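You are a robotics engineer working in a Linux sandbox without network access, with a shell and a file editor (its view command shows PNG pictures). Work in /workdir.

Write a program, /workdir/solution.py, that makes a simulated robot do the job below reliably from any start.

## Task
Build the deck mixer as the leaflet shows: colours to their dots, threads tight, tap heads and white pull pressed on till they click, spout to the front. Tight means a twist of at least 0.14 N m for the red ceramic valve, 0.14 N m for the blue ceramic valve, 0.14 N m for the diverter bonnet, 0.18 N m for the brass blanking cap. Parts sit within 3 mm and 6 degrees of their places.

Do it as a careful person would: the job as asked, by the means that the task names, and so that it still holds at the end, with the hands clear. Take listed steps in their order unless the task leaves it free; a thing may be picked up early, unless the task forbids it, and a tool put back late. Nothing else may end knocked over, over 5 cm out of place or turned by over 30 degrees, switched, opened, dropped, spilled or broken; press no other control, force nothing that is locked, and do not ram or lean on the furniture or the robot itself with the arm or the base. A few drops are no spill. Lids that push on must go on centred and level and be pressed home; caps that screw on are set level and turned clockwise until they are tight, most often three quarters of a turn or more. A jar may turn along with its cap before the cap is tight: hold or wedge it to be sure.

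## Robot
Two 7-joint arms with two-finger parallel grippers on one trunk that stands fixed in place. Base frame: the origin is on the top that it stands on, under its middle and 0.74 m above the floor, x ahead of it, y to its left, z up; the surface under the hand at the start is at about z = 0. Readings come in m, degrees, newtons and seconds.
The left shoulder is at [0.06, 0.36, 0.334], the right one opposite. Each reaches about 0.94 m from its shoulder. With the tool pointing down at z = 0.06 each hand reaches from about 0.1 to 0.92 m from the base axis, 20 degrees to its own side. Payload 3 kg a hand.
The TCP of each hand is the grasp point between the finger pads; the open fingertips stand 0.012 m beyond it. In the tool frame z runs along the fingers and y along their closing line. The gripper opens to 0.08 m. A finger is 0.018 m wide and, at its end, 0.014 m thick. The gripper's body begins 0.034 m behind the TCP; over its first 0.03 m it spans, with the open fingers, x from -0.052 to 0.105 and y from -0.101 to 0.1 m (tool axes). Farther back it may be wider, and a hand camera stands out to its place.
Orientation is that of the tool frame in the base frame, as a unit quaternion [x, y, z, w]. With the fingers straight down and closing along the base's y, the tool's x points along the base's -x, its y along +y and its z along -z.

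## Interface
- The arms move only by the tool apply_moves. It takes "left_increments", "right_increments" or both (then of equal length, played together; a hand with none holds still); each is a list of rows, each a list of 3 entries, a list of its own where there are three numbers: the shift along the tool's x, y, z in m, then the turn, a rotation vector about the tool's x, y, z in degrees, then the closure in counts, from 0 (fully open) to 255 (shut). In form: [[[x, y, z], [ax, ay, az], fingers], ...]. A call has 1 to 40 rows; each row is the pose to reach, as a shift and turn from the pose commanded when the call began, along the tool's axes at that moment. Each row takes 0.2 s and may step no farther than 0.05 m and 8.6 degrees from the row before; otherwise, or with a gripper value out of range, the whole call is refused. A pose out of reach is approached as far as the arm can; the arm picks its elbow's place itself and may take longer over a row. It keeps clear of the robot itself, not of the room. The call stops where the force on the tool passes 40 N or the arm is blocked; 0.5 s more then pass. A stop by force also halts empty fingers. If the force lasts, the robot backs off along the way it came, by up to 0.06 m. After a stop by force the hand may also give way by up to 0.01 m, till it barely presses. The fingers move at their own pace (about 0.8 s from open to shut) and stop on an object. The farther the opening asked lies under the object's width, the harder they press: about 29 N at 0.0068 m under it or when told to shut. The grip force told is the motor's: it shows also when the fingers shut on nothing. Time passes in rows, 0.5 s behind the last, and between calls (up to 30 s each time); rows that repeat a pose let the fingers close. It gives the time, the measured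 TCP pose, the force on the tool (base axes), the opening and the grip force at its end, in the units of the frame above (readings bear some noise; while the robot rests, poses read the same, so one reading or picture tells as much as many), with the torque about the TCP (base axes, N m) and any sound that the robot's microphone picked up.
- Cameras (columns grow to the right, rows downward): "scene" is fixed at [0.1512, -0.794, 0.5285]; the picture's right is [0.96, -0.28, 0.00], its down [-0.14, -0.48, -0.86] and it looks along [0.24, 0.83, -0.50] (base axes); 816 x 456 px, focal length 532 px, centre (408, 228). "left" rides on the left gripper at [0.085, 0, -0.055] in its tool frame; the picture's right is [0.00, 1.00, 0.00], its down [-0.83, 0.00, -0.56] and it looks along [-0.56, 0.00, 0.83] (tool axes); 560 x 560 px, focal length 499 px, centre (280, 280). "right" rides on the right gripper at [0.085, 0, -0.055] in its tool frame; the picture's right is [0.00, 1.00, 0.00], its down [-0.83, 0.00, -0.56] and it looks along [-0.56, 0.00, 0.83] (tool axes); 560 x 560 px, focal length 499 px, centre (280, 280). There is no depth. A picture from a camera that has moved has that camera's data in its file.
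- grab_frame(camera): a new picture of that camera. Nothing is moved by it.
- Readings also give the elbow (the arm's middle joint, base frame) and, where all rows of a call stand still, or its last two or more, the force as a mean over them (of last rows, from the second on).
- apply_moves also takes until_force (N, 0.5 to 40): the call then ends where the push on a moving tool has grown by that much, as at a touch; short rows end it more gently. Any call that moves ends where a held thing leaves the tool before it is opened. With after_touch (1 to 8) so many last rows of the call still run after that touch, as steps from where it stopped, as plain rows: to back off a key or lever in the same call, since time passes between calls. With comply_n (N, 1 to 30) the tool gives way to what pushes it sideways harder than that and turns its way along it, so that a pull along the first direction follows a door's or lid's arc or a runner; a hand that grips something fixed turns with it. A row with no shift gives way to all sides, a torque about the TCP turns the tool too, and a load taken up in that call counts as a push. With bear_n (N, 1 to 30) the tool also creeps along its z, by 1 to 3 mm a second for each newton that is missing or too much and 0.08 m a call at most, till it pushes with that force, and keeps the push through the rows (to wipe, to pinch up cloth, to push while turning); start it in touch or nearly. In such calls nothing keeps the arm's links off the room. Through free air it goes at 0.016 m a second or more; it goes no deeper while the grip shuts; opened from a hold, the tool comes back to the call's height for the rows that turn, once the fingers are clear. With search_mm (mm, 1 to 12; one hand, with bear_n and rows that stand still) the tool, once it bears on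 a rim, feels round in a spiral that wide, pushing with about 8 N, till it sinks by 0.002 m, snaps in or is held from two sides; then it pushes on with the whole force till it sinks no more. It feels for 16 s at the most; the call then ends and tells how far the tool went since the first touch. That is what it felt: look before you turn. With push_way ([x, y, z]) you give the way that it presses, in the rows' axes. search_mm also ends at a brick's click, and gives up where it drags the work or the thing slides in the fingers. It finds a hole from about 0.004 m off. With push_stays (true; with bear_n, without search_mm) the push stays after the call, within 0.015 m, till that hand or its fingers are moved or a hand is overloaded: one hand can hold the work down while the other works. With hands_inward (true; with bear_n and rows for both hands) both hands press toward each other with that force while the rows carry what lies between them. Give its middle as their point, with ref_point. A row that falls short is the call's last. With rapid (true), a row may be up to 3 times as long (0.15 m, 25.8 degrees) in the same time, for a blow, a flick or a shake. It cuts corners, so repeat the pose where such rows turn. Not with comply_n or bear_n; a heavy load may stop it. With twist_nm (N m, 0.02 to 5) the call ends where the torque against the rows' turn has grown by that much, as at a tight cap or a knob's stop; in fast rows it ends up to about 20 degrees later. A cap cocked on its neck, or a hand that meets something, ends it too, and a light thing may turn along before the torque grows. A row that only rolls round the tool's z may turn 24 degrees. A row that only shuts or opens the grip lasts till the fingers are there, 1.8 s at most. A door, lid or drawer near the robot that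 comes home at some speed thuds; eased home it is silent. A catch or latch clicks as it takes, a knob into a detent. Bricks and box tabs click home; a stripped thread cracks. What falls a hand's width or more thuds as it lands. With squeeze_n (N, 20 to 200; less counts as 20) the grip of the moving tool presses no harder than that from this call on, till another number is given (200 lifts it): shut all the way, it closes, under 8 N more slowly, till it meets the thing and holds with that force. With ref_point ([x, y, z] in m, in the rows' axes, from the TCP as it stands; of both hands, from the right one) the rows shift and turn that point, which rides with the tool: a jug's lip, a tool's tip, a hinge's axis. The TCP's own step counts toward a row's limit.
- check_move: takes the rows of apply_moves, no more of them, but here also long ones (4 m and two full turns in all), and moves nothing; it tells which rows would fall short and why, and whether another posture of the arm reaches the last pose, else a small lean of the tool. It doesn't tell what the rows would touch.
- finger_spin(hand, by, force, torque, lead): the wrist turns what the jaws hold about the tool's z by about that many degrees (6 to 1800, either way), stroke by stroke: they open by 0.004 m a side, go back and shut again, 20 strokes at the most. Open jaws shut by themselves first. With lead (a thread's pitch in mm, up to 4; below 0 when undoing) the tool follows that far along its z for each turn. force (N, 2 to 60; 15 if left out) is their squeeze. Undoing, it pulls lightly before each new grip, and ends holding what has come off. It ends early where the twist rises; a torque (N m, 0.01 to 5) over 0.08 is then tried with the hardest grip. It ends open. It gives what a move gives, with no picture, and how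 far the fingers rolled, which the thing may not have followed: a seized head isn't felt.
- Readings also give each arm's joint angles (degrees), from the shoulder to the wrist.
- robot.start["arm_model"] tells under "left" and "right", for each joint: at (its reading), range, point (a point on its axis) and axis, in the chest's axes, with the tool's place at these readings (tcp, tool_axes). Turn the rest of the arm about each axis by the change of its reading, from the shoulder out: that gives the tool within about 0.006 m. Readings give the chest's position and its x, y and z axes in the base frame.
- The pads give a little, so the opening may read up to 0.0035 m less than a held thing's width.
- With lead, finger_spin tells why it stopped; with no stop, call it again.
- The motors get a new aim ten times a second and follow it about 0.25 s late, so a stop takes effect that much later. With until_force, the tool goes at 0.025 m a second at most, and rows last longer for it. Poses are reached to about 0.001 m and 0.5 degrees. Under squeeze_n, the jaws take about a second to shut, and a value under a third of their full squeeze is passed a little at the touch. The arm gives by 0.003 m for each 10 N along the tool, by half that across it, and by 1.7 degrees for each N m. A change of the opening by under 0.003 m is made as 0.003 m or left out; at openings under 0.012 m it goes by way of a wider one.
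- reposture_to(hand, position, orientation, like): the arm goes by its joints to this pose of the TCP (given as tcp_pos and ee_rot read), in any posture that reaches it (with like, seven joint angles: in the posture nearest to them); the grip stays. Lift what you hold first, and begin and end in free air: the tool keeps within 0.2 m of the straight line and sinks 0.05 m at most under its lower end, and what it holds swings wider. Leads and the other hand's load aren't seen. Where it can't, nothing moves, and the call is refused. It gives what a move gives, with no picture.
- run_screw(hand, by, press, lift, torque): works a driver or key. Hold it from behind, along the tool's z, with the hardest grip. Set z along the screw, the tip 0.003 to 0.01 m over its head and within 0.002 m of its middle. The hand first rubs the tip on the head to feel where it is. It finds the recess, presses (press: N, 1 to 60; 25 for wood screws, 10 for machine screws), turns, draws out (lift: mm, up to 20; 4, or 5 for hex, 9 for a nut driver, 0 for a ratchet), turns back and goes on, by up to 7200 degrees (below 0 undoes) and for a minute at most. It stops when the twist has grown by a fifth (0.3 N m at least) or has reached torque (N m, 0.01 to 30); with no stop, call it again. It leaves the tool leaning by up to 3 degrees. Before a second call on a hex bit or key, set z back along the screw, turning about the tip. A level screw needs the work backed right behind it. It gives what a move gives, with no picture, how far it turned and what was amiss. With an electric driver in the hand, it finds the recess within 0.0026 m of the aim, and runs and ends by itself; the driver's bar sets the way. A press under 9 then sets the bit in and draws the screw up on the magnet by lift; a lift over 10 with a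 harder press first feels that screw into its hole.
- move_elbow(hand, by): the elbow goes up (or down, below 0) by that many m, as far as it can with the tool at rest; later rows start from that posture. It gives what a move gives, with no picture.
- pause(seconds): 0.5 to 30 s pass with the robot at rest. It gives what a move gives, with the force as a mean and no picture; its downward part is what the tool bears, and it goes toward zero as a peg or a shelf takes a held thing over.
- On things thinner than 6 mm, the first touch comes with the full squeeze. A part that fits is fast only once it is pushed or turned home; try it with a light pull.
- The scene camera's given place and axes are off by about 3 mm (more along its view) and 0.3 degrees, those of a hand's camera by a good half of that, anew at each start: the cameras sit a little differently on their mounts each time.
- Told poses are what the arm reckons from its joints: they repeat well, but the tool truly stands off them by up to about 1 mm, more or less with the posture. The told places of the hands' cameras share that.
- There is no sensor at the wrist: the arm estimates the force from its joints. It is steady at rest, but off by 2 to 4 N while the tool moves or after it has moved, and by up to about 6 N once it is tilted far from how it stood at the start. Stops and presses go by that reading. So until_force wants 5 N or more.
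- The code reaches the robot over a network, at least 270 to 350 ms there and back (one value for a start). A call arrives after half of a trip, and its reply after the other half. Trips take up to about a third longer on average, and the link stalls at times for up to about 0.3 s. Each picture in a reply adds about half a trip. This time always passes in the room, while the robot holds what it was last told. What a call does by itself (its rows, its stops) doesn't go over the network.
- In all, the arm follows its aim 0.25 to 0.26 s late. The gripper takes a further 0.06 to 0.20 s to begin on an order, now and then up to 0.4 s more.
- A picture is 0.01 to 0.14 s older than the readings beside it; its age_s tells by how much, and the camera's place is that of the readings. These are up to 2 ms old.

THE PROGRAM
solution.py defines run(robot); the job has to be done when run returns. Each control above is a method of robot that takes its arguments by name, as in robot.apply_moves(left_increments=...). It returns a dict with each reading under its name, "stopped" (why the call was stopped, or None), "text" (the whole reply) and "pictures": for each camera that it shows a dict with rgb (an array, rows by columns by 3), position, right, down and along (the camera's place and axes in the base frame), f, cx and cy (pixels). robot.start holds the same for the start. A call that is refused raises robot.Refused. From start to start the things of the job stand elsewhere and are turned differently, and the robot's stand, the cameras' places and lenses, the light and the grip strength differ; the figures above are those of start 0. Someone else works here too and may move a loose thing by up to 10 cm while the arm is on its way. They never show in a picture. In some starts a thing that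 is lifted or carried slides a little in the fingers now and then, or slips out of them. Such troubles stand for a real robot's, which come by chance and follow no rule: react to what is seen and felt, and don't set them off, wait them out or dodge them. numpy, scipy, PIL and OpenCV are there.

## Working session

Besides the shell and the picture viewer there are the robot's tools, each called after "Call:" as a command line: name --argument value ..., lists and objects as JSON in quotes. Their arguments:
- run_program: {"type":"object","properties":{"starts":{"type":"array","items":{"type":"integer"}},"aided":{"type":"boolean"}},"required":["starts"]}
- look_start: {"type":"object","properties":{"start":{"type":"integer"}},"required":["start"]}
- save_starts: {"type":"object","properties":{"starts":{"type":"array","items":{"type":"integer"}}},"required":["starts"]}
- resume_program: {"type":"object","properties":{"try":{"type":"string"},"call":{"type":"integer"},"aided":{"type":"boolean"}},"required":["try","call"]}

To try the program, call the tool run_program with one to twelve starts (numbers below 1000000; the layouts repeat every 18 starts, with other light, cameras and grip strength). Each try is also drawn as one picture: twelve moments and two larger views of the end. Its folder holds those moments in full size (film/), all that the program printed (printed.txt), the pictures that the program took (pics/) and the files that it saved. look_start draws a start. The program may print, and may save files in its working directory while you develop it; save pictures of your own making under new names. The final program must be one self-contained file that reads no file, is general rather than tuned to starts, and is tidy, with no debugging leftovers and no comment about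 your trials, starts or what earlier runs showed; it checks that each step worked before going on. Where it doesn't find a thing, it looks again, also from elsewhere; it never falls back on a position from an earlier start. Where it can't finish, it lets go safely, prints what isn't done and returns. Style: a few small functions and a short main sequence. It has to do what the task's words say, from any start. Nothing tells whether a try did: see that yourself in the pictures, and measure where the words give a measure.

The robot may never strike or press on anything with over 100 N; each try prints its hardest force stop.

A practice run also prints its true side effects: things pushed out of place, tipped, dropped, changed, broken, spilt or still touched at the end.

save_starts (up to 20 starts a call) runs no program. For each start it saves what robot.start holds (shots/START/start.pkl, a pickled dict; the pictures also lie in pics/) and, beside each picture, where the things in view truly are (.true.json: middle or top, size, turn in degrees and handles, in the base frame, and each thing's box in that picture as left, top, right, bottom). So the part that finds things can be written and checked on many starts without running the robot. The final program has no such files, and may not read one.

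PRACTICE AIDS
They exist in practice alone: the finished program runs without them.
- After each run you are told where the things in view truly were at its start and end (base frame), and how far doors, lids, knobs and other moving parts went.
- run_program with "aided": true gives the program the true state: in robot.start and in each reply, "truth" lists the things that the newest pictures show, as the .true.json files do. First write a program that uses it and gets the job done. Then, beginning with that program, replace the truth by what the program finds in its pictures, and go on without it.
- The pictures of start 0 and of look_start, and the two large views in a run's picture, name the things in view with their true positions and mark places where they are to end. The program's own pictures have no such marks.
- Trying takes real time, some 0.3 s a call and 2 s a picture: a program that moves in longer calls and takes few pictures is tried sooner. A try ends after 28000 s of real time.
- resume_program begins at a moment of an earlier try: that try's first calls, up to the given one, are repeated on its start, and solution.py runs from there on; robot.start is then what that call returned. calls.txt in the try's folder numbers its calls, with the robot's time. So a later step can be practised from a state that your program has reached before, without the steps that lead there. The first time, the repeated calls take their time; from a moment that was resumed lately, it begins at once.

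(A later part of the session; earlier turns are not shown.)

View /tmp/a.png

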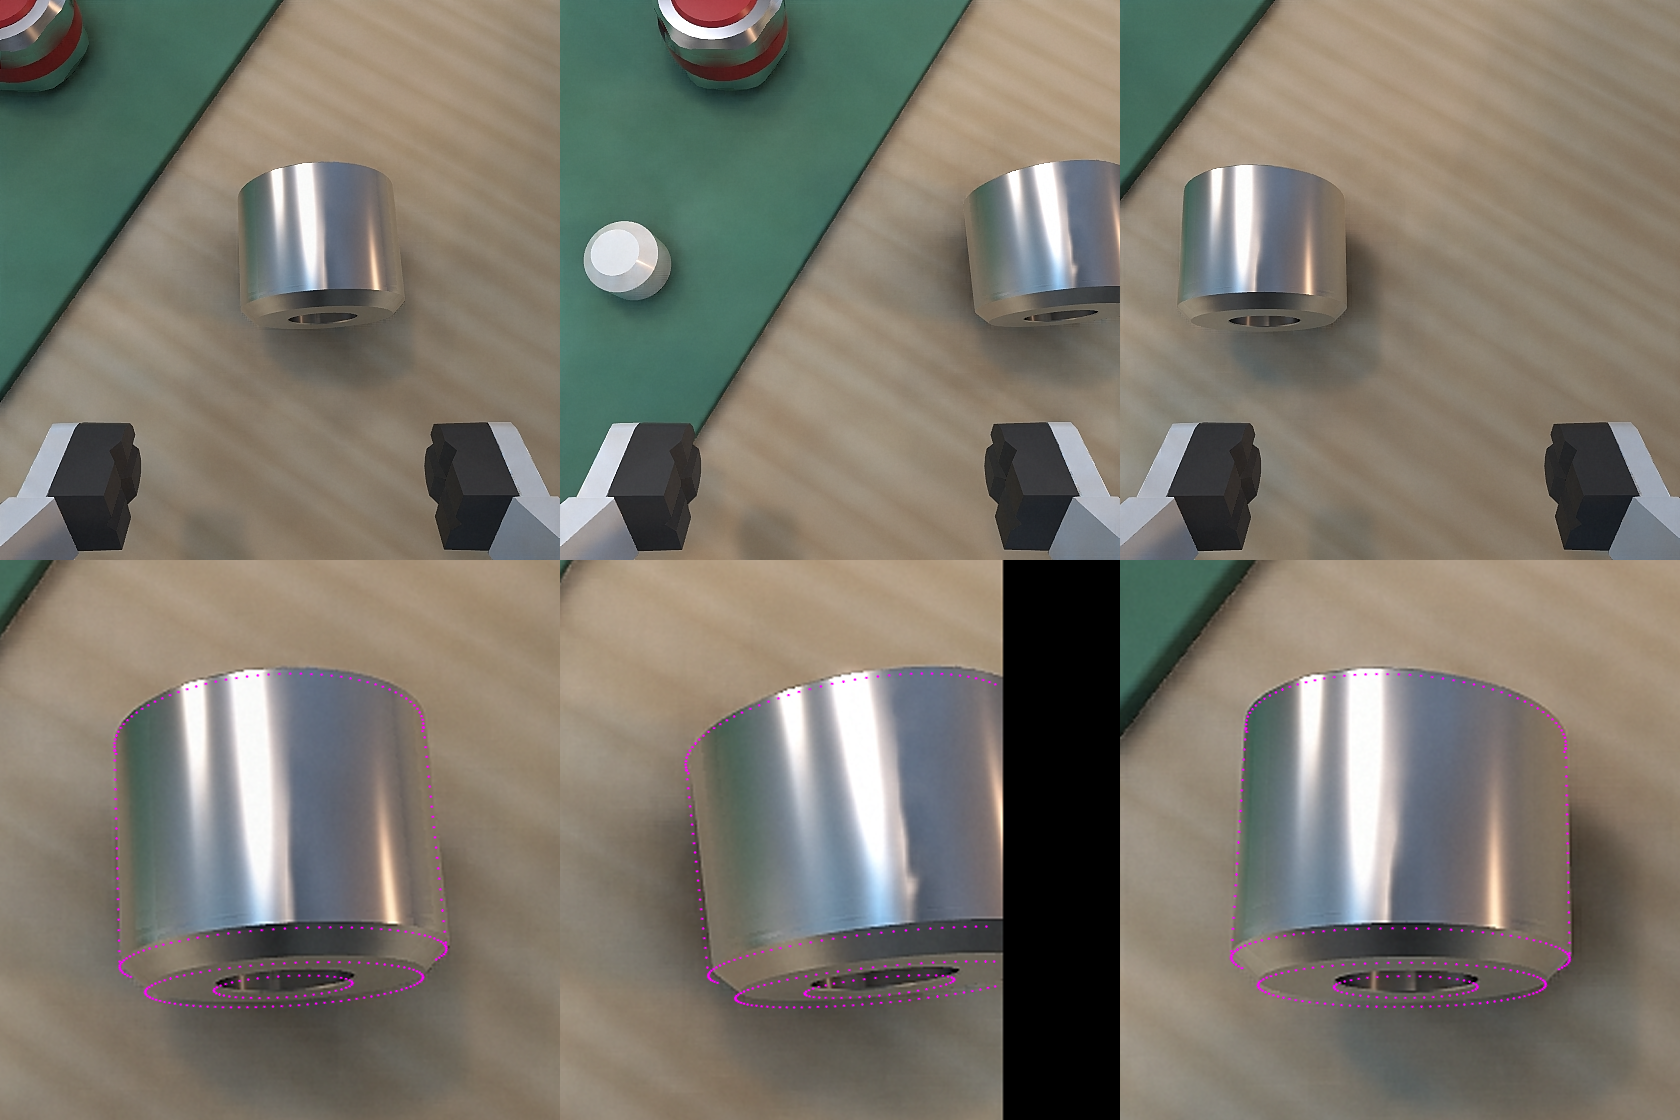

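```bash
cd /workdir; wc -l src/*.py; cat src/a_geom.py src/b_parts.py
```

```text
   60 src/a_geom.py
  254 src/b_parts.py
  340 src/c_arm.py
  229 src/d_view.py
  257 src/e_find.py
  110 src/f_plan.py
  458 src/g_work.py
 1708 total
from collections import namedtuple
from functools import cached_property
from operator import itemgetter

import cv2
import numpy as np
from scipy.sparse.csgraph import dijkstra
from scipy.spatial import cKDTree
from scipy.spatial.transform import Rotation

MM = 0.001
UP = np.array([0.0, 0.0, 1.0])
first = itemgetter(0)


class Trouble(Exception):
    """A step did not work out; the caller may look again and retry."""


# ------------------------------------------------------------------ geometry

def unit(v):
    return v / (np.linalg.norm(v, axis=-1, keepdims=True) + 1e-12)


def turn(axis, degrees):
    return Rotation.from_rotvec(unit(np.array(axis, float)) * degrees, degrees=True).as_matrix()


def swing(a, b):
    """The least rotation that takes direction a to direction b."""
    return turn(np.cross(a, b), angle(a, b))


def angle(a, b):
    return np.degrees(np.arccos(np.clip(unit(a) @ unit(b), -1, 1)))


def heading(v):
    return np.degrees(np.arctan2(v[1], v[0]))


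def tool(yaw, pitch=0.0):
    """Tool axes with the fingers down; the camera looks toward yaw, and pitch swings the fingers that way."""
    return turn(UP, yaw) @ turn([0, 1, 0], -pitch) @ np.diag([-1.0, 1.0, -1.0])


def frame(axis):
    """A rotation whose z is the given axis."""
    x = unit(np.cross([0.0, 1.0, 0.0] if abs(axis[1]) < 0.9 else [1.0, 0.0, 0.0], axis))
    return np.c_[x, np.cross(axis, x), axis]


def lattice(*ranges):
    return np.stack(np.meshgrid(*ranges, indexing='ij'), -1).reshape(-1, len(ranges))


def ring(radius, height, count):
    a = np.linspace(0, 2 * np.pi, count, endpoint=False)
    return np.c_[radius * np.cos(a), radius * np.sin(a), np.full(count, height)]


# ------------------------------------------------------------------ the parts

GRAIN = 0.00015
MATERIALS = ['brass', 'chrome', 'mirror', 'red', 'blue', 'green', 'black', 'white', 'paper']


def painted(points, material):
    """The points, with the number of their material as a fourth column."""
    return np.c_[points, np.full(len(points), MATERIALS.index(material.strip('~')))]


class Kind:
    """A sort of part, round about its z. Its outline runs in mm from the foot outward, up and inward again.

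    Each corner is (radius, height, the material that leads up to it). A '~' marks a face whose edges are vague.
    """

    def __init__(self, name, outline, grip=0, side_grip=0, count=1):
        self.name, self.count = name, count
        self.grip, self.side_grip = grip * MM, side_grip * MM  # TCP heights for taking it standing, and lying
        self.corners = np.array([corner[:2] for corner in outline], float) * MM
        self.faces = [(a, b, corner[2]) for a, b, corner in zip(self.corners, self.corners[1:], outline[1:])]
        self.radius, self.height = self.corners.max(0)
        self.base = self.corners[self.corners[:, 1] == 0, 0].max()
        self.width = 2 * max(a[0] for a, b, _ in self.faces if b[1] > max(a[1], min(self.grip, self.height) - 0.008))
        self.section = np.zeros((600, 200), np.uint8)  # the solid, by height and radius, in steps of GRAIN
        cv2.fillPoly(self.section, [np.int32(np.round(self.corners / GRAIN)) + [0, 1]], 1)
        self.section = cv2.erode(self.section, np.ones((5, 5)))
        self.points = np.concatenate([ring(r, z, int(r / 0.0007) + 1) for a, b, _ in self.faces
                                      for r, z in np.linspace(a, b, int(np.linalg.norm(b - a) / 0.005) + 2)])
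        self.hull = np.concatenate([ring(r, z, 20) for r, z in self.corners if r > 0])
        self.skin = self.stored = self.cover()  # `stored` is how it looks on the bench

    def cover(self, count=2500):
        """Painted points, spread evenly over the surface."""
        areas = np.array([(a[0] + b[0]) * np.linalg.norm(b - a) for a, b, _ in self.faces])
        skin = []
        for (a, b, material), n in zip(self.faces, np.int32(count * areas / areas.sum() + 0.5)):
            share, bearing = (np.arange(n) + 0.5) / n, 2.39996 * np.arange(n)
            r = np.sqrt(a[0] ** 2 + share * (b[0] ** 2 - a[0] ** 2))
            skin.append(painted(np.c_[r * np.cos(bearing), r * np.sin(bearing), a[1] + share * (b[1] - a[1])], material))
        return np.concatenate(skin)

    def edges(self, eye):
        """Points on the rims and on the sides' outlines as seen from the eye, and the edges' directions there."""
        points, tangents = [], []
        for (a, b, material), following in zip(self.faces, self.faces[1:] + self.faces[:1]):
            if b[0] > 0 and '~' not in material + following[2]:
                points.append(ring(*b, int(b[0] / 0.00022)))
                tangents.append(unit(np.cross(UP, points[-1])))
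            if a[0] == b[0] < np.hypot(*eye[:2]) and b[1] > a[1] and '~' not in material:
                for side in (-1, 1):
                    bearing = np.arctan2(eye[1], eye[0]) + side * np.arccos(a[0] / np.hypot(*eye[:2]))
                    step = 0.0014 / max(np.sin(np.radians(angle(eye, UP))), 0.1)
                    points.append(np.array([(a[0] * np.cos(bearing), a[0] * np.sin(bearing), z)
                                            for z in np.arange(a[1] + step / 2, b[1], step)]).reshape(-1, 3))
                    tangents.append(UP + 0 * points[-1])
        return np.concatenate(points), np.concatenate(tangents)

    def hides(self, points, eye):
        """Which of the points this solid hides from the eye."""
        toward, middle = unit(eye - points), UP * self.height / 2
        size = np.hypot(self.radius, self.height / 2)
        reach = np.maximum(((middle - points) * toward).sum(1)[:, None] + np.linspace(-size, size, 48), 0.0008)
        way = points[:, None] + reach[..., None] * toward[:, None]
        return self.section[np.clip(way[..., 2] / GRAIN + 1.5, 0, 599).astype(int),
                            np.clip(np.hypot(way[..., 0], way[..., 1]) / GRAIN + 0.5, 0, 199).astype(int)].any(1)


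def valve(colour):
    return Kind(f'{colour} ceramic valve', [
        (0, 0), (10, 0, 'brass'), (11, 1, 'brass'), (11, 6, 'brass'), (14.3, 6, 'brass~'), (14.3, 20, 'brass~'),
        (9, 20, 'brass'), (9, 30.9, colour), (8, 31.9, colour), (4, 31.9, colour), (4, 44, 'brass'), (3, 45, 'brass'),
        (0, 45, 'brass')], 35, 21)


def tap_head(colour):
    return Kind(f'{colour} tap head', [
        (0, 12), (4.3, 12, 'black'), (4.3, 0, 'black'), (18, 0, 'chrome'), (20.5, 2.5, 'mirror'), (20.5, 10, 'mirror~'),
        (21.2, 10, colour), (21.2, 16.4, colour), (20.5, 16.4, colour), (20.5, 23, 'mirror~'), (18, 25.9, 'chrome'),
        (14, 25.9, 'chrome'), (14, 26.9, colour), (0, 26.9, colour)], 22, 16)


SEAL = Kind('black seat seal', [
    (5, 0), (10, 0, 'black'), (11, 0.9, 'black'), (11, 9.1, 'black'), (10, 10, 'black'), (5, 10, 'black'), (5, 0, 'black')],
    17, 8, count=2)
RED_VALVE, BLUE_VALVE, RED_HEAD, BLUE_HEAD = valve('red'), valve('blue'), tap_head('red'), tap_head('blue')
PISTON = Kind('diverter piston', [
    (0, 0), (7.2, 0, 'brass'), (8.2, 1, 'brass'), (8.2, 4, 'brass'), (8.2, 7.5, 'black'), (8.2, 11.2, 'brass'),
    (7.3, 12, 'brass'), (4.3, 12, 'brass'), (4.3, 34, 'brass'), (3.1, 35, 'brass'), (3.1, 42.3, 'brass'), (2.4, 43, 'brass'),
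    (0, 43, 'brass')], 34, 28)
CHECK = Kind('green check valve', [
    (0, 0), (6.1, 0, 'green'), (7.3, 1.2, 'green'), (7.3, 10.6, 'green'), (7.3, 13.3, 'black'), (7.3, 22.8, 'green'),
    (6.1, 24, 'green'), (0, 24, 'green')], 28, 17)
BONNET = Kind('diverter bonnet', [
    (14, 0), (16, 0, 'chrome'), (17.5, 1.4, 'mirror'), (17.5, 14.6, 'mirror'), (15.9, 16.2, 'chrome'), (5.1, 16.2, 'chrome'),
    (5.1, 12, 'mirror'), (14, 12, 'mirror'), (14, 0, 'mirror')], 17, 12)
CAP = Kind('brass blanking cap', [
    (0, 18), (13.5, 18, 'brass'), (13.5, 0, 'brass'), (16.6, 0, 'brass'), (16.6, 19.6, 'brass'), (15.3, 20.9, 'brass'),
    (0, 20.9, 'brass')], 20, 14)
SHROUD = Kind('chrome shroud', [
    (20, 0), (23, 0, 'chrome'), (23, 33.4, 'mirror'), (19.5, 37, 'chrome'), (9.8, 37, 'chrome'), (9.8, 33, 'mirror'),
    (20, 33, 'black'), (20, 0, 'black')], 33, 22, count=2)
PULL = Kind('white diverter pull', [
    (0, 8), (3.2, 8, 'white'), (3.2, 0, 'white'), (9.5, 0, 'white'), (11, 1.5, 'white'), (11, 14, 'white'), (7, 18, 'white'),
    (0, 18, 'white')], 15.5, 12)
HOLDER = Kind('spout holder', [(12, 0), (18, 0, 'black'), (18, 24, 'black'), (12, 24, 'black'), (12, 0, 'black')])


class Spout(Kind):
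    """A round foot and collar, and a tube that arches toward the spout's -x."""

    TUBE = 0.0105
    LEAN = turn([0, 1, 0], -3.3)  # at rest it leans toward its outlet

    def __init__(self):
        super().__init__('swivel spout', [(0, 0), (11, 0, 'brass'), (11, 25, 'brass'), (16, 25, 'chrome'), (16, 30, 'mirror'),
                                          (10.5, 35, 'chrome'), (10.5, 72, 'mirror~'), (0, 72, 'mirror~')], 91)
        bend = np.linspace(0, np.pi / 2, 9)
        self.arch = MM * np.array([(0, 0, 72), (0, 0, 80)] + [(30 * np.cos(a) - 30, 0, 88.5 + 30 * np.sin(a)) for a in bend]
                                  + [(x, 0, 118.5) for x in range(-37, -74, -6)]
                                  + [(-77.5 - 20 * np.sin(a), 0, 98.5 + 20 * np.cos(a)) for a in bend[::2]]
                                  + [(-97.5, 0, z) for z in (92, 86, 80)])
        tube = np.concatenate([a + k * (b - a) + ring(self.TUBE, 0, 24) @ frame(unit(b - a)).T
                               for a, b in zip(self.arch, self.arch[1:]) for k in (0, 0.33, 0.67)])
        self.points = np.r_[self.points, tube[::5]]
        self.skin = np.r_[self.skin[self.skin[:, 2] > 0.024][::2], painted(tube, 'chrome')]
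        self.stored = np.r_[HOLDER.skin[::3], self.skin]

    def hides(self, points, eye):
        aside = np.cross(self.arch - points[:, None], unit(eye - points)[:, None])
        return super().hides(points, eye) | (np.linalg.norm(aside, axis=2) < self.TUBE + 0.002).any(1)


SPOUT = Spout()
KINDS = [SEAL, RED_VALVE, BLUE_VALVE, PISTON, CHECK, BONNET, CAP, SHROUD, RED_HEAD, BLUE_HEAD, PULL, SPOUT]


class Part:
    """One part, and where it is: its foot and its axes."""

    def __init__(self, kind, foot, axes):
        self.kind, self.foot, self.axes = kind, np.array(foot, float), axes

    @property
    def axis(self):
        return self.axes[:, 2]

    @property
    def tilt(self):
        return angle(self.axis, UP)

    @property
    def lies(self):
        return 50 < self.tilt < 130

    @property
    def middle(self):
        return self.foot + self.axis * self.kind.height / 2

    @property
    def points(self):
        return self.foot + self.kind.points @ self.axes.T

    @property
    def skin(self):
        return np.c_[self.foot + self.kind.skin[:, :3] @ self.axes.T, self.kind.skin[:, 3]]

    def edges(self, eye):
        points, tangents = self.kind.edges((eye - self.foot) @ self.axes)
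        return self.foot + points @ self.axes.T, tangents @ self.axes.T

    def hides(self, points, eye):
        return self.kind.hides((points - self.foot) @ self.axes, (eye - self.foot) @ self.axes)

    def seen_from(self, p, R):
        return Part(self.kind, R.T @ (self.foot - p), R.T @ self.axes)

    def carried_by(self, p, R):
        return Part(self.kind, p + R @ self.foot, R @ self.axes)


def boss(site, bore, radius, top, material, chamfer=1.0):
    rise = top - DECK
    outline = [(radius, rise - 1.4 * chamfer), (radius - chamfer, rise), (bore + 1.1, rise), (bore, rise - 1.5), (bore, 0)]
    return Part(Kind('boss', [(bore, 0), (radius, 0, material + '~')] + [(*corner, material) for corner in outline]),
                np.r_[site, DECK] * MM, np.eye(3))


def dot(site, colour):
    return Part(Kind('dot', [(0, 0), (7.8, 0, colour), (7.8, 0.4, colour), (0, 0.4, colour)]), np.r_[site, DECK] * MM, np.eye(3))


# The mixer body, in mm about its central boss, with x to the rear and y toward the red dot.
DECK = 36
HOT, COLD, MIDDLE, DIVERTER, OUTLET = (0, 100), (0, -100), (0, 0), (42, 36), (42, -36)
FEATURES = [boss(HOT, 12, 19, 52, 'brass'), boss(COLD, 12, 19, 52, 'brass'), boss(MIDDLE, 11.9, 17.9, 61, 'chrome', 0.1),
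            boss(DIVERTER, 8.9, 14, 54, 'brass'), boss(OUTLET, 7.9, 13, 52.3, 'brass'),
            dot((-14, 60), 'red'), dot((-14, -60), 'blue')]
DECK_TOP = np.array([p for p in lattice(np.arange(-32, 68, 2), np.arange(-134, 135, 2), [DECK])
                     if p[0] < 33 or abs(p[1]) < 57]) * MM
DECK_MIDDLE = DECK_TOP.mean(0) * [1, 1, 0]
MAT_HALF, MAT_TOP = np.array([0.14, 0.35]), 0.006
SHEET = np.array([[0.134, 0, 0.265], [0, 0.21, 0]])  # the leaflet, from the middle of its lower edge: up it, and to its side
LEAFLET = lattice(np.linspace(0, 1, 80), np.linspace(-1, 1, 120)) @ SHEET
BEYOND = lattice(np.arange(0.12, 0.4, 0.04), [-0.8, -0.75, -0.7, 0.7, 0.75, 0.8], np.arange(0.02, 0.27, 0.04))  # past the bench's ends


class Bench:
    """What is known of the things on the bench, and a cloud of points that the arms keep away from."""

    def __init__(self):
        self.loose, self.fitted = [], []  # fitted parts are kept in the body's frame
        self.body = self.mat = self.leaflet = None  # each a place and axes
        self.holder, self.arms, self.sweeps = None, [], 0
        self.update()

    def on_body(self, site, height=0.0):
        return self.body[0] + self.body[1] @ np.r_[site, height] * MM

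    @property
    def assembly(self):
        """The body's features and the fitted parts, in the base frame."""
        return [part.carried_by(*self.body) for part in FEATURES + self.fitted]

    @property
    def limits(self):
        """How far ahead and to either side the arms may go; the bench ends a little behind the leaflet."""
        return np.array([self.leaflet[0][0] + 0.15 if self.leaflet else 0.68, 0.86])

    def mat_depth(self, points):
        """How far inside the mat's edge the points lie."""
        return (MAT_HALF - np.abs((points - self.mat[0]) @ self.mat[1])[..., :2]).min(-1)

    def ground(self, points):
        return MAT_TOP * (self.mat_depth(points) > 0)

    def update(self, without=None):
        clouds = [lattice(np.arange(-0.13, 0.08, 0.02), [-0.04, 0, 0.04], np.arange(0, 0.11, 0.02))]  # the clamp
        clouds += [part.points for part in self.loose if part is not without]
        if self.leaflet:
            clouds.append(self.leaflet[0] + LEAFLET[::11] @ self.leaflet[1].T)
            clouds.append(self.mat[0] + BEYOND @ self.mat[1].T)
        else:
            clouds.append(lattice(np.arange(0.46, 0.7, 0.03), np.arange(-0.8, 0.8, 0.03), [0.1, 0.265]))
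        if self.body:
            clouds.append(self.body[0] + np.r_[DECK_TOP[::5], DECK_TOP[::7] - UP * 0.016] @ self.body[1].T)
            clouds += [part.points for part in self.assembly]
        if self.holder is not None:
            clouds += [self.holder + ring(0.018, z, 24) for z in (0.01, 0.024)]
        self.points = np.concatenate(clouds)
        self.tree = cKDTree(self.points)
```

```bash
cd /workdir; cat src/c_arm.py
```

```text
# ------------------------------------------------------------------ the arms

CAMERA_PLACE = np.array([0.085, 0.0, -0.055])
CAMERA_ALONG = np.array([-0.562, 0.0, 0.827])
FINGERTIP = 0.0115
# Boxes in the tool frame: centre and half size in mm, and their turn about the tool's y.
HAND_BOXES = [((0, 0, -52), (22, 103, 18), 0), ((0, 0, -90), (31, 105, 22), 0), ((0, 0, -135), (45, 98, 23), 0),
              ((-38, 0, -63), (16, 22, 19), 0), ((92, 0, -66), (14, 16, 14), -34), ((55, 0, -82), (30, 8, 8), -20)]
EASY_POSTURE = np.array([15.0, 10.0, 0.0, 130.0, 0.0, 45.0, 0.0])
OVERHEAD = np.array([0.0, -25.0, 0.0, 140.0, 0.0, 65.0])
PARKED = np.array([0.0, -30.0, 0.0, 65.0, 0.0, 60.0, 0.0])
UNFLIPPED = [-360, -360, -360, -360, -132, -6, -360], [360, 360, 360, 360, 132, 360, 360]  # the wrist never folds over
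ROOMY = 0.03  # with less clearance than this the links are moved along straight, checked lines only
JOINT_WEIGHT = np.array([1.0, 1.0, 0.8, 0.8, 0.5, 0.5, 0.3])


def hand_boxes(opening, load=()):
    side = opening / 2 / MM
    fingers = [((0, s * (side + y), z), half, 0) for s in (-1, 1)
               for y, z, half in ((7, 2.3, (9, 7, 9.2)), (14, -11, (10, 6, 4.5)), (18, -25, (10.5, 9, 9.5)))]
    boxes = HAND_BOXES + fingers + list(load)
    return [(np.array(c) * MM, np.array(h) * MM, turn([0, 1, 0], a)) for c, h, a in boxes]


def hand_clearance(p, R, boxes, points):
    """Least distance, up to 0.03 m, between the points and the hand at each of the poses p, R."""
    p, R = np.reshape(p, (-1, 3)), np.reshape(R, (-1, 3, 3))
    gap = np.full(len(p), 0.03)
    for i in range(len(p)):
        local = (points - p[i]) @ R[i]
        local = local[(np.abs(local[:, :2]).max(1) < 0.16) & (np.abs(local[:, 2]) < 0.19)]
        for centre, half, axes in boxes if len(local) else ():
            out = np.abs((local - centre) @ axes) - half
            out = out[(out[:, 0] < 0.03) & (out[:, 1] < 0.03) & (out[:, 2] < 0.03)]
            if len(out):
                gap[i] = min(gap[i], (np.linalg.norm(np.maximum(out, 0), axis=1) + np.minimum(out.max(1), 0)).min())
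    return gap


def hand_floor(p, R, boxes):
    """The lowest corner of every box of the hand, as (poses, boxes, 3)."""
    p, R = np.reshape(p, (-1, 1, 3)), np.reshape(R, (-1, 3, 3))
    corners = []
    for centre, half, axes in boxes:
        A = R @ axes
        corners.append(R @ centre - np.einsum('nij,nj->ni', A, half * np.where(A[:, 2] < 0, -1, 1)))
    return p + np.stack(corners, 1)


class Chain:
    """Kinematics of one arm, and spheres that cover it."""

    def __init__(self, model, chest):
        self.at = np.array(model['at'])
        self.low, self.high = np.clip(np.array(model['range']).T, *UNFLIPPED)
        self.point, self.axis = np.array(model['point']) + chest, unit(np.array(model['axis']))
        self.tcp, self.axes = np.array(model['tcp']) + chest, np.array(model['tool_axes']).T
        self.cross = np.array([np.cross(np.eye(3), a) for a in self.axis])
        shoulder, upper, elbow, wrist = self.point[[0, 2, 3, 4]]
        fore = self.axis[4] * np.sign(self.axis[4] @ (wrist - elbow))
        side = self.axis[5] * self.axis[0, 2]
        balls = [(0, shoulder + k * self.axis[1], 0.064) for k in (-0.065, 0, 0.065)]
        balls += [(0, shoulder - k * UP, r) for k, r in ((0.08, 0.066), (0.15, 0.064), (0.22, 0.075), (0.3, 0.1))]
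        balls += [(1, shoulder + k * (upper - shoulder), 0.062) for k in (0.3, 0.55, 0.8)]
        balls += [(2, elbow + k * self.axis[3], 0.062) for k in (-0.05, 0.05)]
        balls += [(3, wrist - k * fore, 0.061) for k in (0.31, 0.23)]
        balls += [(4, wrist - k * fore + s * side, r) for k, s, r in
                  ((0.17, 0.05, 0.052), (0.11, 0.08, 0.038), (0.06, 0.085, 0.042), (0, 0.07, 0.06), (0, 0, 0.058))]
        balls += [(6, self.tcp - k * self.axes[:, 2], 0.05) for k in (0.235, 0.18)]
        self.links = len(balls)
        balls += [(6, self.tcp + self.axes @ (0, y, z), 0.042) for y in (-0.07, 0, 0.07) for z in (-0.065, -0.12)]
        balls += [(6, self.tcp + self.axes @ c, r) for c, r in
                  (((0.092, 0, -0.066), 0.025), ((-0.04, 0, -0.062), 0.028), ((0, 0.03, -0.01), 0.03),
                   ((0, -0.03, -0.01), 0.03))]
        self.link, self.centre, self.radius = (np.array(column) for column in zip(*balls))

    def frames(self, q):
        q = np.radians(np.atleast_2d(q) - self.at)[:, :, None, None]
        R, t, Rs, ts = np.eye(3)[None], 0.0, [], []
        for i, K in enumerate(self.cross):
            Q = np.eye(3) + np.sin(q[:, i]) * K + (1 - np.cos(q[:, i])) * (K @ K)
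            t = t + (R @ (self.point[i] - Q @ self.point[i])[..., None])[..., 0]
            R = R @ Q
            Rs.append(R)
            ts.append(t)
        return np.stack(Rs, 1), np.stack(ts, 1)

    def pose(self, q):
        R, t = self.frames(q)
        return R[:, 6] @ self.tcp + t[:, 6], R[:, 6] @ self.axes

    def spheres(self, q):
        R, t = self.frames(q)
        return np.einsum('nkij,kj->nki', R[:, self.link], self.centre) + t[:, self.link]

    def solve(self, p, goal, q, rounds=30, margin=5):
        """Joint angles for a pose from each of the seeds q, and which of them reach it."""
        q = np.array(np.atleast_2d(q), float)
        for _ in range(rounds):
            R, t = self.frames(q)
            tcp = R[:, 6] @ self.tcp + t[:, 6]
            twist = Rotation.from_matrix(goal @ np.swapaxes(R[:, 6] @ self.axes, 1, 2)).as_rotvec()
            error = np.c_[p - tcp, 0.3 * twist]
            if np.abs(error).max() < 1e-4:
                break
            axes = np.einsum('nkij,kj->nki', R, self.axis)
            J = np.concatenate([np.cross(axes, tcp[:, None] - np.einsum('nkij,kj->nki', R, self.point) - t),
                                0.3 * axes], 2)
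            for _ in range(2):
                step = np.degrees(J @ np.linalg.solve(np.swapaxes(J, 1, 2) @ J + 2e-4 * np.eye(6), error[..., None]))
                step = step[..., 0]
                J = J * ~(((q <= self.low + margin) & (step < 0)) | ((q >= self.high - margin) & (step > 0)))[..., None]
            step *= np.minimum(1, 30 / (np.abs(step).max(1, keepdims=True) + 1e-9))
            q = np.clip(q + step, self.low + margin, self.high - margin)
        return q, np.linalg.norm(error, axis=1) < 0.001

    def strain(self, q):
        """How awkward the postures are: near the joints' ends, or far from an easy posture."""
        room = np.minimum(q - self.low, self.high - q)
        return (np.maximum(0, 22 - room) ** 2).sum(-1) / 6 + np.abs(q - EASY_POSTURE) @ [0, 0.1, 0.3, 0, 0.3, 0, 0.05]


class Arm:
    """One arm: its readings, planned travel by the joints, and straight moves of the tool."""

    def __init__(self, robot, hand, readings, bench):
        self.robot, self.hand, self.readings, self.bench = robot, hand, readings, bench
        self.chain = Chain(readings['arm_model'][hand], np.array(readings['chest position']))
        self.random = np.random.default_rng(0)
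        self.grip, self.way_out, self.seeds, self.heard = 0, [], [], ''
        self.held = None  # the part in the fingers, in the tool's frame
        self.camera_shift, self.mat_tone = np.zeros(3), None

    def read(self, name):
        return np.array(self.readings[self.hand + '_' + name], float)

    @property
    def p(self):
        return self.read('tcp_pos')

    @property
    def R(self):
        return Rotation.from_quat(self.read('ee_rot')).as_matrix()

    @property
    def q(self):
        return self.read('joint angles')

    @property
    def opening(self):
        return float(self.read('width'))

    @property
    def other(self):
        return next(arm for arm in self.bench.arms if arm is not self)

    @property
    def load(self):
        """The box round the held part, in the tool's frame."""
        if not self.held:
            return ()
        points = self.held.points / MM
        return [((points.max(0) + points.min(0)) / 2, np.ptp(points, axis=0) / 2 * 0.9, 0)]

    def call(self, control, **arguments):
        try:
            reply = getattr(self.robot, control)(**arguments)
        except self.robot.Refused as refusal:
            raise Trouble(f'{control} was refused: {refusal}')
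        self.readings.update(reply)
        self.heard += ''.join(line for line in reply['text'].splitlines() if line.startswith('heard'))
        if 'left the tool' in (reply.get('stopped') or ''):
            self.held = None
        return reply

    def rows(self, rows, **options):
        """Plays rows of (shift, turn) in the tool's axes. Tells whether they ended at a touch or twist that was asked for."""
        for start in range(0, len(rows), 40):
            done = rows[start - 1] if start else (np.zeros(3), np.zeros(3))
            back = Rotation.from_rotvec(done[1], degrees=True).inv()
            part = [[back.apply(np.array(shift) - done[0]).tolist(),
                     (back * Rotation.from_rotvec(spin, degrees=True)).as_rotvec(degrees=True).tolist(), self.grip]
                    for shift, spin in rows[start:start + 40]]
            stop = self.call('apply_moves', **{self.hand + '_increments': part}, **options)['stopped']
            if stop and ('asked' in stop or 'search_mm' in options):
                return True
            if stop:
                raise Trouble(stop)
        return False

    def line(self, p, R=None, speed=0.15, spin=35.0):
        shift = self.R.T @ (p - self.p)
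        twist = np.zeros(3) if R is None else Rotation.from_matrix(self.R.T @ R).as_rotvec(degrees=True)
        n = int(np.ceil(max(np.linalg.norm(shift) / speed, np.linalg.norm(twist) / spin, 0.2) * 5 - 1e-6))
        return [(shift * k / n, twist * k / n) for k in range(1, n + 1)]

    def move(self, p, R=None, speed=0.15, spin=35.0, settle=0, **options):
        rows = self.line(p, R, speed, spin)
        return self.rows(rows + rows[-1:] * settle, **options)

    def roll(self, degrees, rate, **options):
        return self.rows([(np.zeros(3), UP * a) for a in np.linspace(0, degrees, int(abs(degrees) / rate) + 2)[1:]], **options)

    def stay(self, count, **options):
        return self.rows([(np.zeros(3), np.zeros(3))] * count, **options)

    def set_opening(self, opening):
        self.grip = int(round(255 * np.clip(1 - opening / 0.08, 0, 1)))

    def shut(self, squeeze):
        self.grip = 255
        self.stay(3, squeeze_n=squeeze)

    def reaches(self, poses):
        rows = [[shift.tolist(), twist.tolist(), self.grip] for shift, twist in (self.line(*pose)[-1] for pose in poses)]
        return 'fall short' not in self.robot.check_move(**{self.hand + '_increments': rows})['text']

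    def link_clearance(self, q, other):
        """Least gap of the links to the room and the table, and of the whole arm to itself and the other arm."""
        chain, n = self.chain, self.chain.links
        balls = chain.spheres(q)
        moving, near, far = (chain.link >= 2) & (np.arange(len(chain.link)) < n), chain.link <= 1, chain.link >= 4
        gaps = [self.bench.tree.query(balls[:, moving], distance_upper_bound=0.15)[0] - chain.radius[moving],
                balls[:, moving, 2] - chain.radius[moving] - 0.01,
                (self.bench.limits - np.abs(balls[..., :2])).min(2) - chain.radius + 0.01]
        for ours, centres, radii in ((far, balls[:, near], chain.radius[near]),
                                     (slice(n, None), balls[:, chain.link == 3], chain.radius[chain.link == 3]),
                                     (chain.link >= 1, self.other.chain.spheres(other), chain.radius)):
            apart = np.linalg.norm(balls[:, ours, None] - centres[:, None], axis=-1)
            gaps.append((apart - chain.radius[ours, None] - radii - 0.01).reshape(len(balls), -1))
        return np.concatenate(gaps, 1).min(1)

    def can_shift(self, shift):
        """Whether the tool can go straight by this shift, clear of everything."""
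        q, boxes = self.q, hand_boxes(self.opening, self.load)
        for p in self.p + np.linspace(0.25, 1, 4)[:, None] * shift:
            q, good = self.chain.solve(p, self.R, q)
            gaps = [self.link_clearance(q, self.other.q), hand_clearance(p, self.R, boxes, self.bench.points),
                    hand_floor(p, self.R, boxes)[0, :, 2] - MAT_TOP]
            if not good[0] or np.concatenate(gaps).min() < 0.005:
                return False
        return True

    def postures(self, poses, count=24):
        """Clear postures that run through the poses in turn, as (cost, angles at the last pose), best first."""
        chain = self.chain
        q = EASY_POSTURE + self.random.uniform(-1, 1, (count, 7)) * [90, 60, 110, 35, 150, 50, 130]
        q[:2 + len(self.seeds)] = [self.q, EASY_POSTURE] + self.seeds
        cost, least = np.zeros(count), np.full(count, 1.0)
        for i, (p, R) in enumerate(poses):
            last, (q, good) = q, chain.solve(p, R, q)
            least = np.minimum(least, self.link_clearance(q, PARKED))
            if i == 0 and good.any():
                self.seeds = [q[good][least[good].argmax()]] + self.seeds[:5]
            good &= (least > 0) & ((i == 0) | (np.abs(q - last)[:, :6].max(1) < 40))
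            q, cost, least = q[good], (cost + chain.strain(q) / len(poses))[good], least[good]
            if not good.any():
                return []
        cost += np.abs(q - self.q) @ JOINT_WEIGHT / 16 + np.interp(least, [0, 0.012, ROOMY, 0.05], [400, 150, 25, 0])
        return sorted(zip(cost, q), key=first)

    def path_to(self, goal, barred):
        """A short chain of postures to the goal, joined by clear straight joint moves that avoid the barred ones; or None."""
        chain, boxes, other = self.chain, hand_boxes(self.opening, self.load), self.other.q

        def clearance(q):
            p, R = chain.pose(q)
            lowest = hand_floor(p, R, boxes)[..., 2].min(1)
            tall = self.bench.points[self.bench.points[:, 2] > lowest.min() - 0.03]
            return np.min([self.link_clearance(q, other) - 0.005, lowest - 0.006, hand_clearance(p, R, boxes, tall)], 0)

        def clear(a, b):
            q = np.linspace(a, b, int(np.abs(b - a).max() / 2.5) + 2)
            away = np.abs(q[:, None] - ends).max(2)
            if any(((np.abs(q - bad).max(1) < 8) & (away.min(1) > 8)).any() for bad in barred):
                return False
            return (clearance(q) >= np.minimum((allowed + away * 0.0004).min(1), 0.02)).all()

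        def route_through(nodes):
            nodes = np.r_[ends, nodes[clearance(nodes) > 0.0199]]
            cost, known = np.linalg.norm((nodes[:, None] - nodes) * JOINT_WEIGHT, axis=2) + 15, set()
            for _ in range(500):
                before, route = dijkstra(cost, indices=1, return_predecessors=True)[1], [0]
                while route[-1] > 1 or len(route) == 1:
                    route.append(before[route[-1]])
                if route[-1] != 1:
                    break
                for i, j in zip(route, route[1:]):
                    if (i, j) not in known and not clear(nodes[i], nodes[j]):
                        cost[i, j] = cost[j, i] = 0
                        break
                    known.add((i, j))
                else:
                    return nodes[route]

        ends = np.array([self.q, goal])
        allowed = np.minimum(clearance(ends), 0.02) - 0.002
        p, R = chain.pose(ends)
        lifted = np.concatenate([chain.solve(p + UP * rise, R, ends)[0] for rise in (0.04, 0.08, 0.14, 0.2)])
        turned = np.c_[np.tile(OVERHEAD, (6, 1)), np.repeat(ends[:, 6], 3)]
        turned[:, 0] = np.tile([ends[0, 0], ends[:, 0].mean(), ends[1, 0]], 2)
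        spread = self.random.normal(size=(200, 7)) * self.random.uniform(0.2, 1.3, (200, 1)) * [25, 20, 25, 18, 25, 22, 25]
        between = ends[0] + self.random.uniform(0, 1, (200, 1)) * (ends[1] - ends[0]) + spread - [0, 10, 0, 5, 0, 0, 0]
        for nodes in (np.r_[lifted, turned], np.r_[lifted, turned, np.clip(between, chain.low + 6, chain.high - 6)]):
            path = route_through(nodes)
            if path is not None:
                return path

    def travel(self, goal):
        """Goes by the joints to the goal posture, in hops short enough to keep to the planned way. False if there is none."""
        barred = []
        while self.way_out:
            self.move(*self.way_out.pop(0), speed=0.1)
        for _ in range(8):
            if np.abs(goal - self.q).max() < 3:
                return True
            path = self.path_to(goal, barred)
            if path is None:
                continue
            longest = 55 / (1 + len(barred) / 4)
            for q in [q for a, b in zip(path, path[1:])
                      for q in np.linspace(a, b, int(np.abs(b - a)[:6].max() / longest) + 2)[1:]]:
                p, R = self.chain.pose(q)
                try:
                    reply = self.call('reposture_to', hand=self.hand, position=p[0].tolist(), like=q.tolist(),
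                                      orientation=Rotation.from_matrix(R[0]).as_quat().tolist())
                except Trouble:
                    barred += [q, (q + self.q) / 2]
                    break
                if reply['stopped']:
                    raise Trouble(reply['stopped'])
            else:
                return True
        return False

    def go(self, goal):
        """Parks the other arm and travels."""
        return self.other.travel(PARKED) and self.travel(goal)
```

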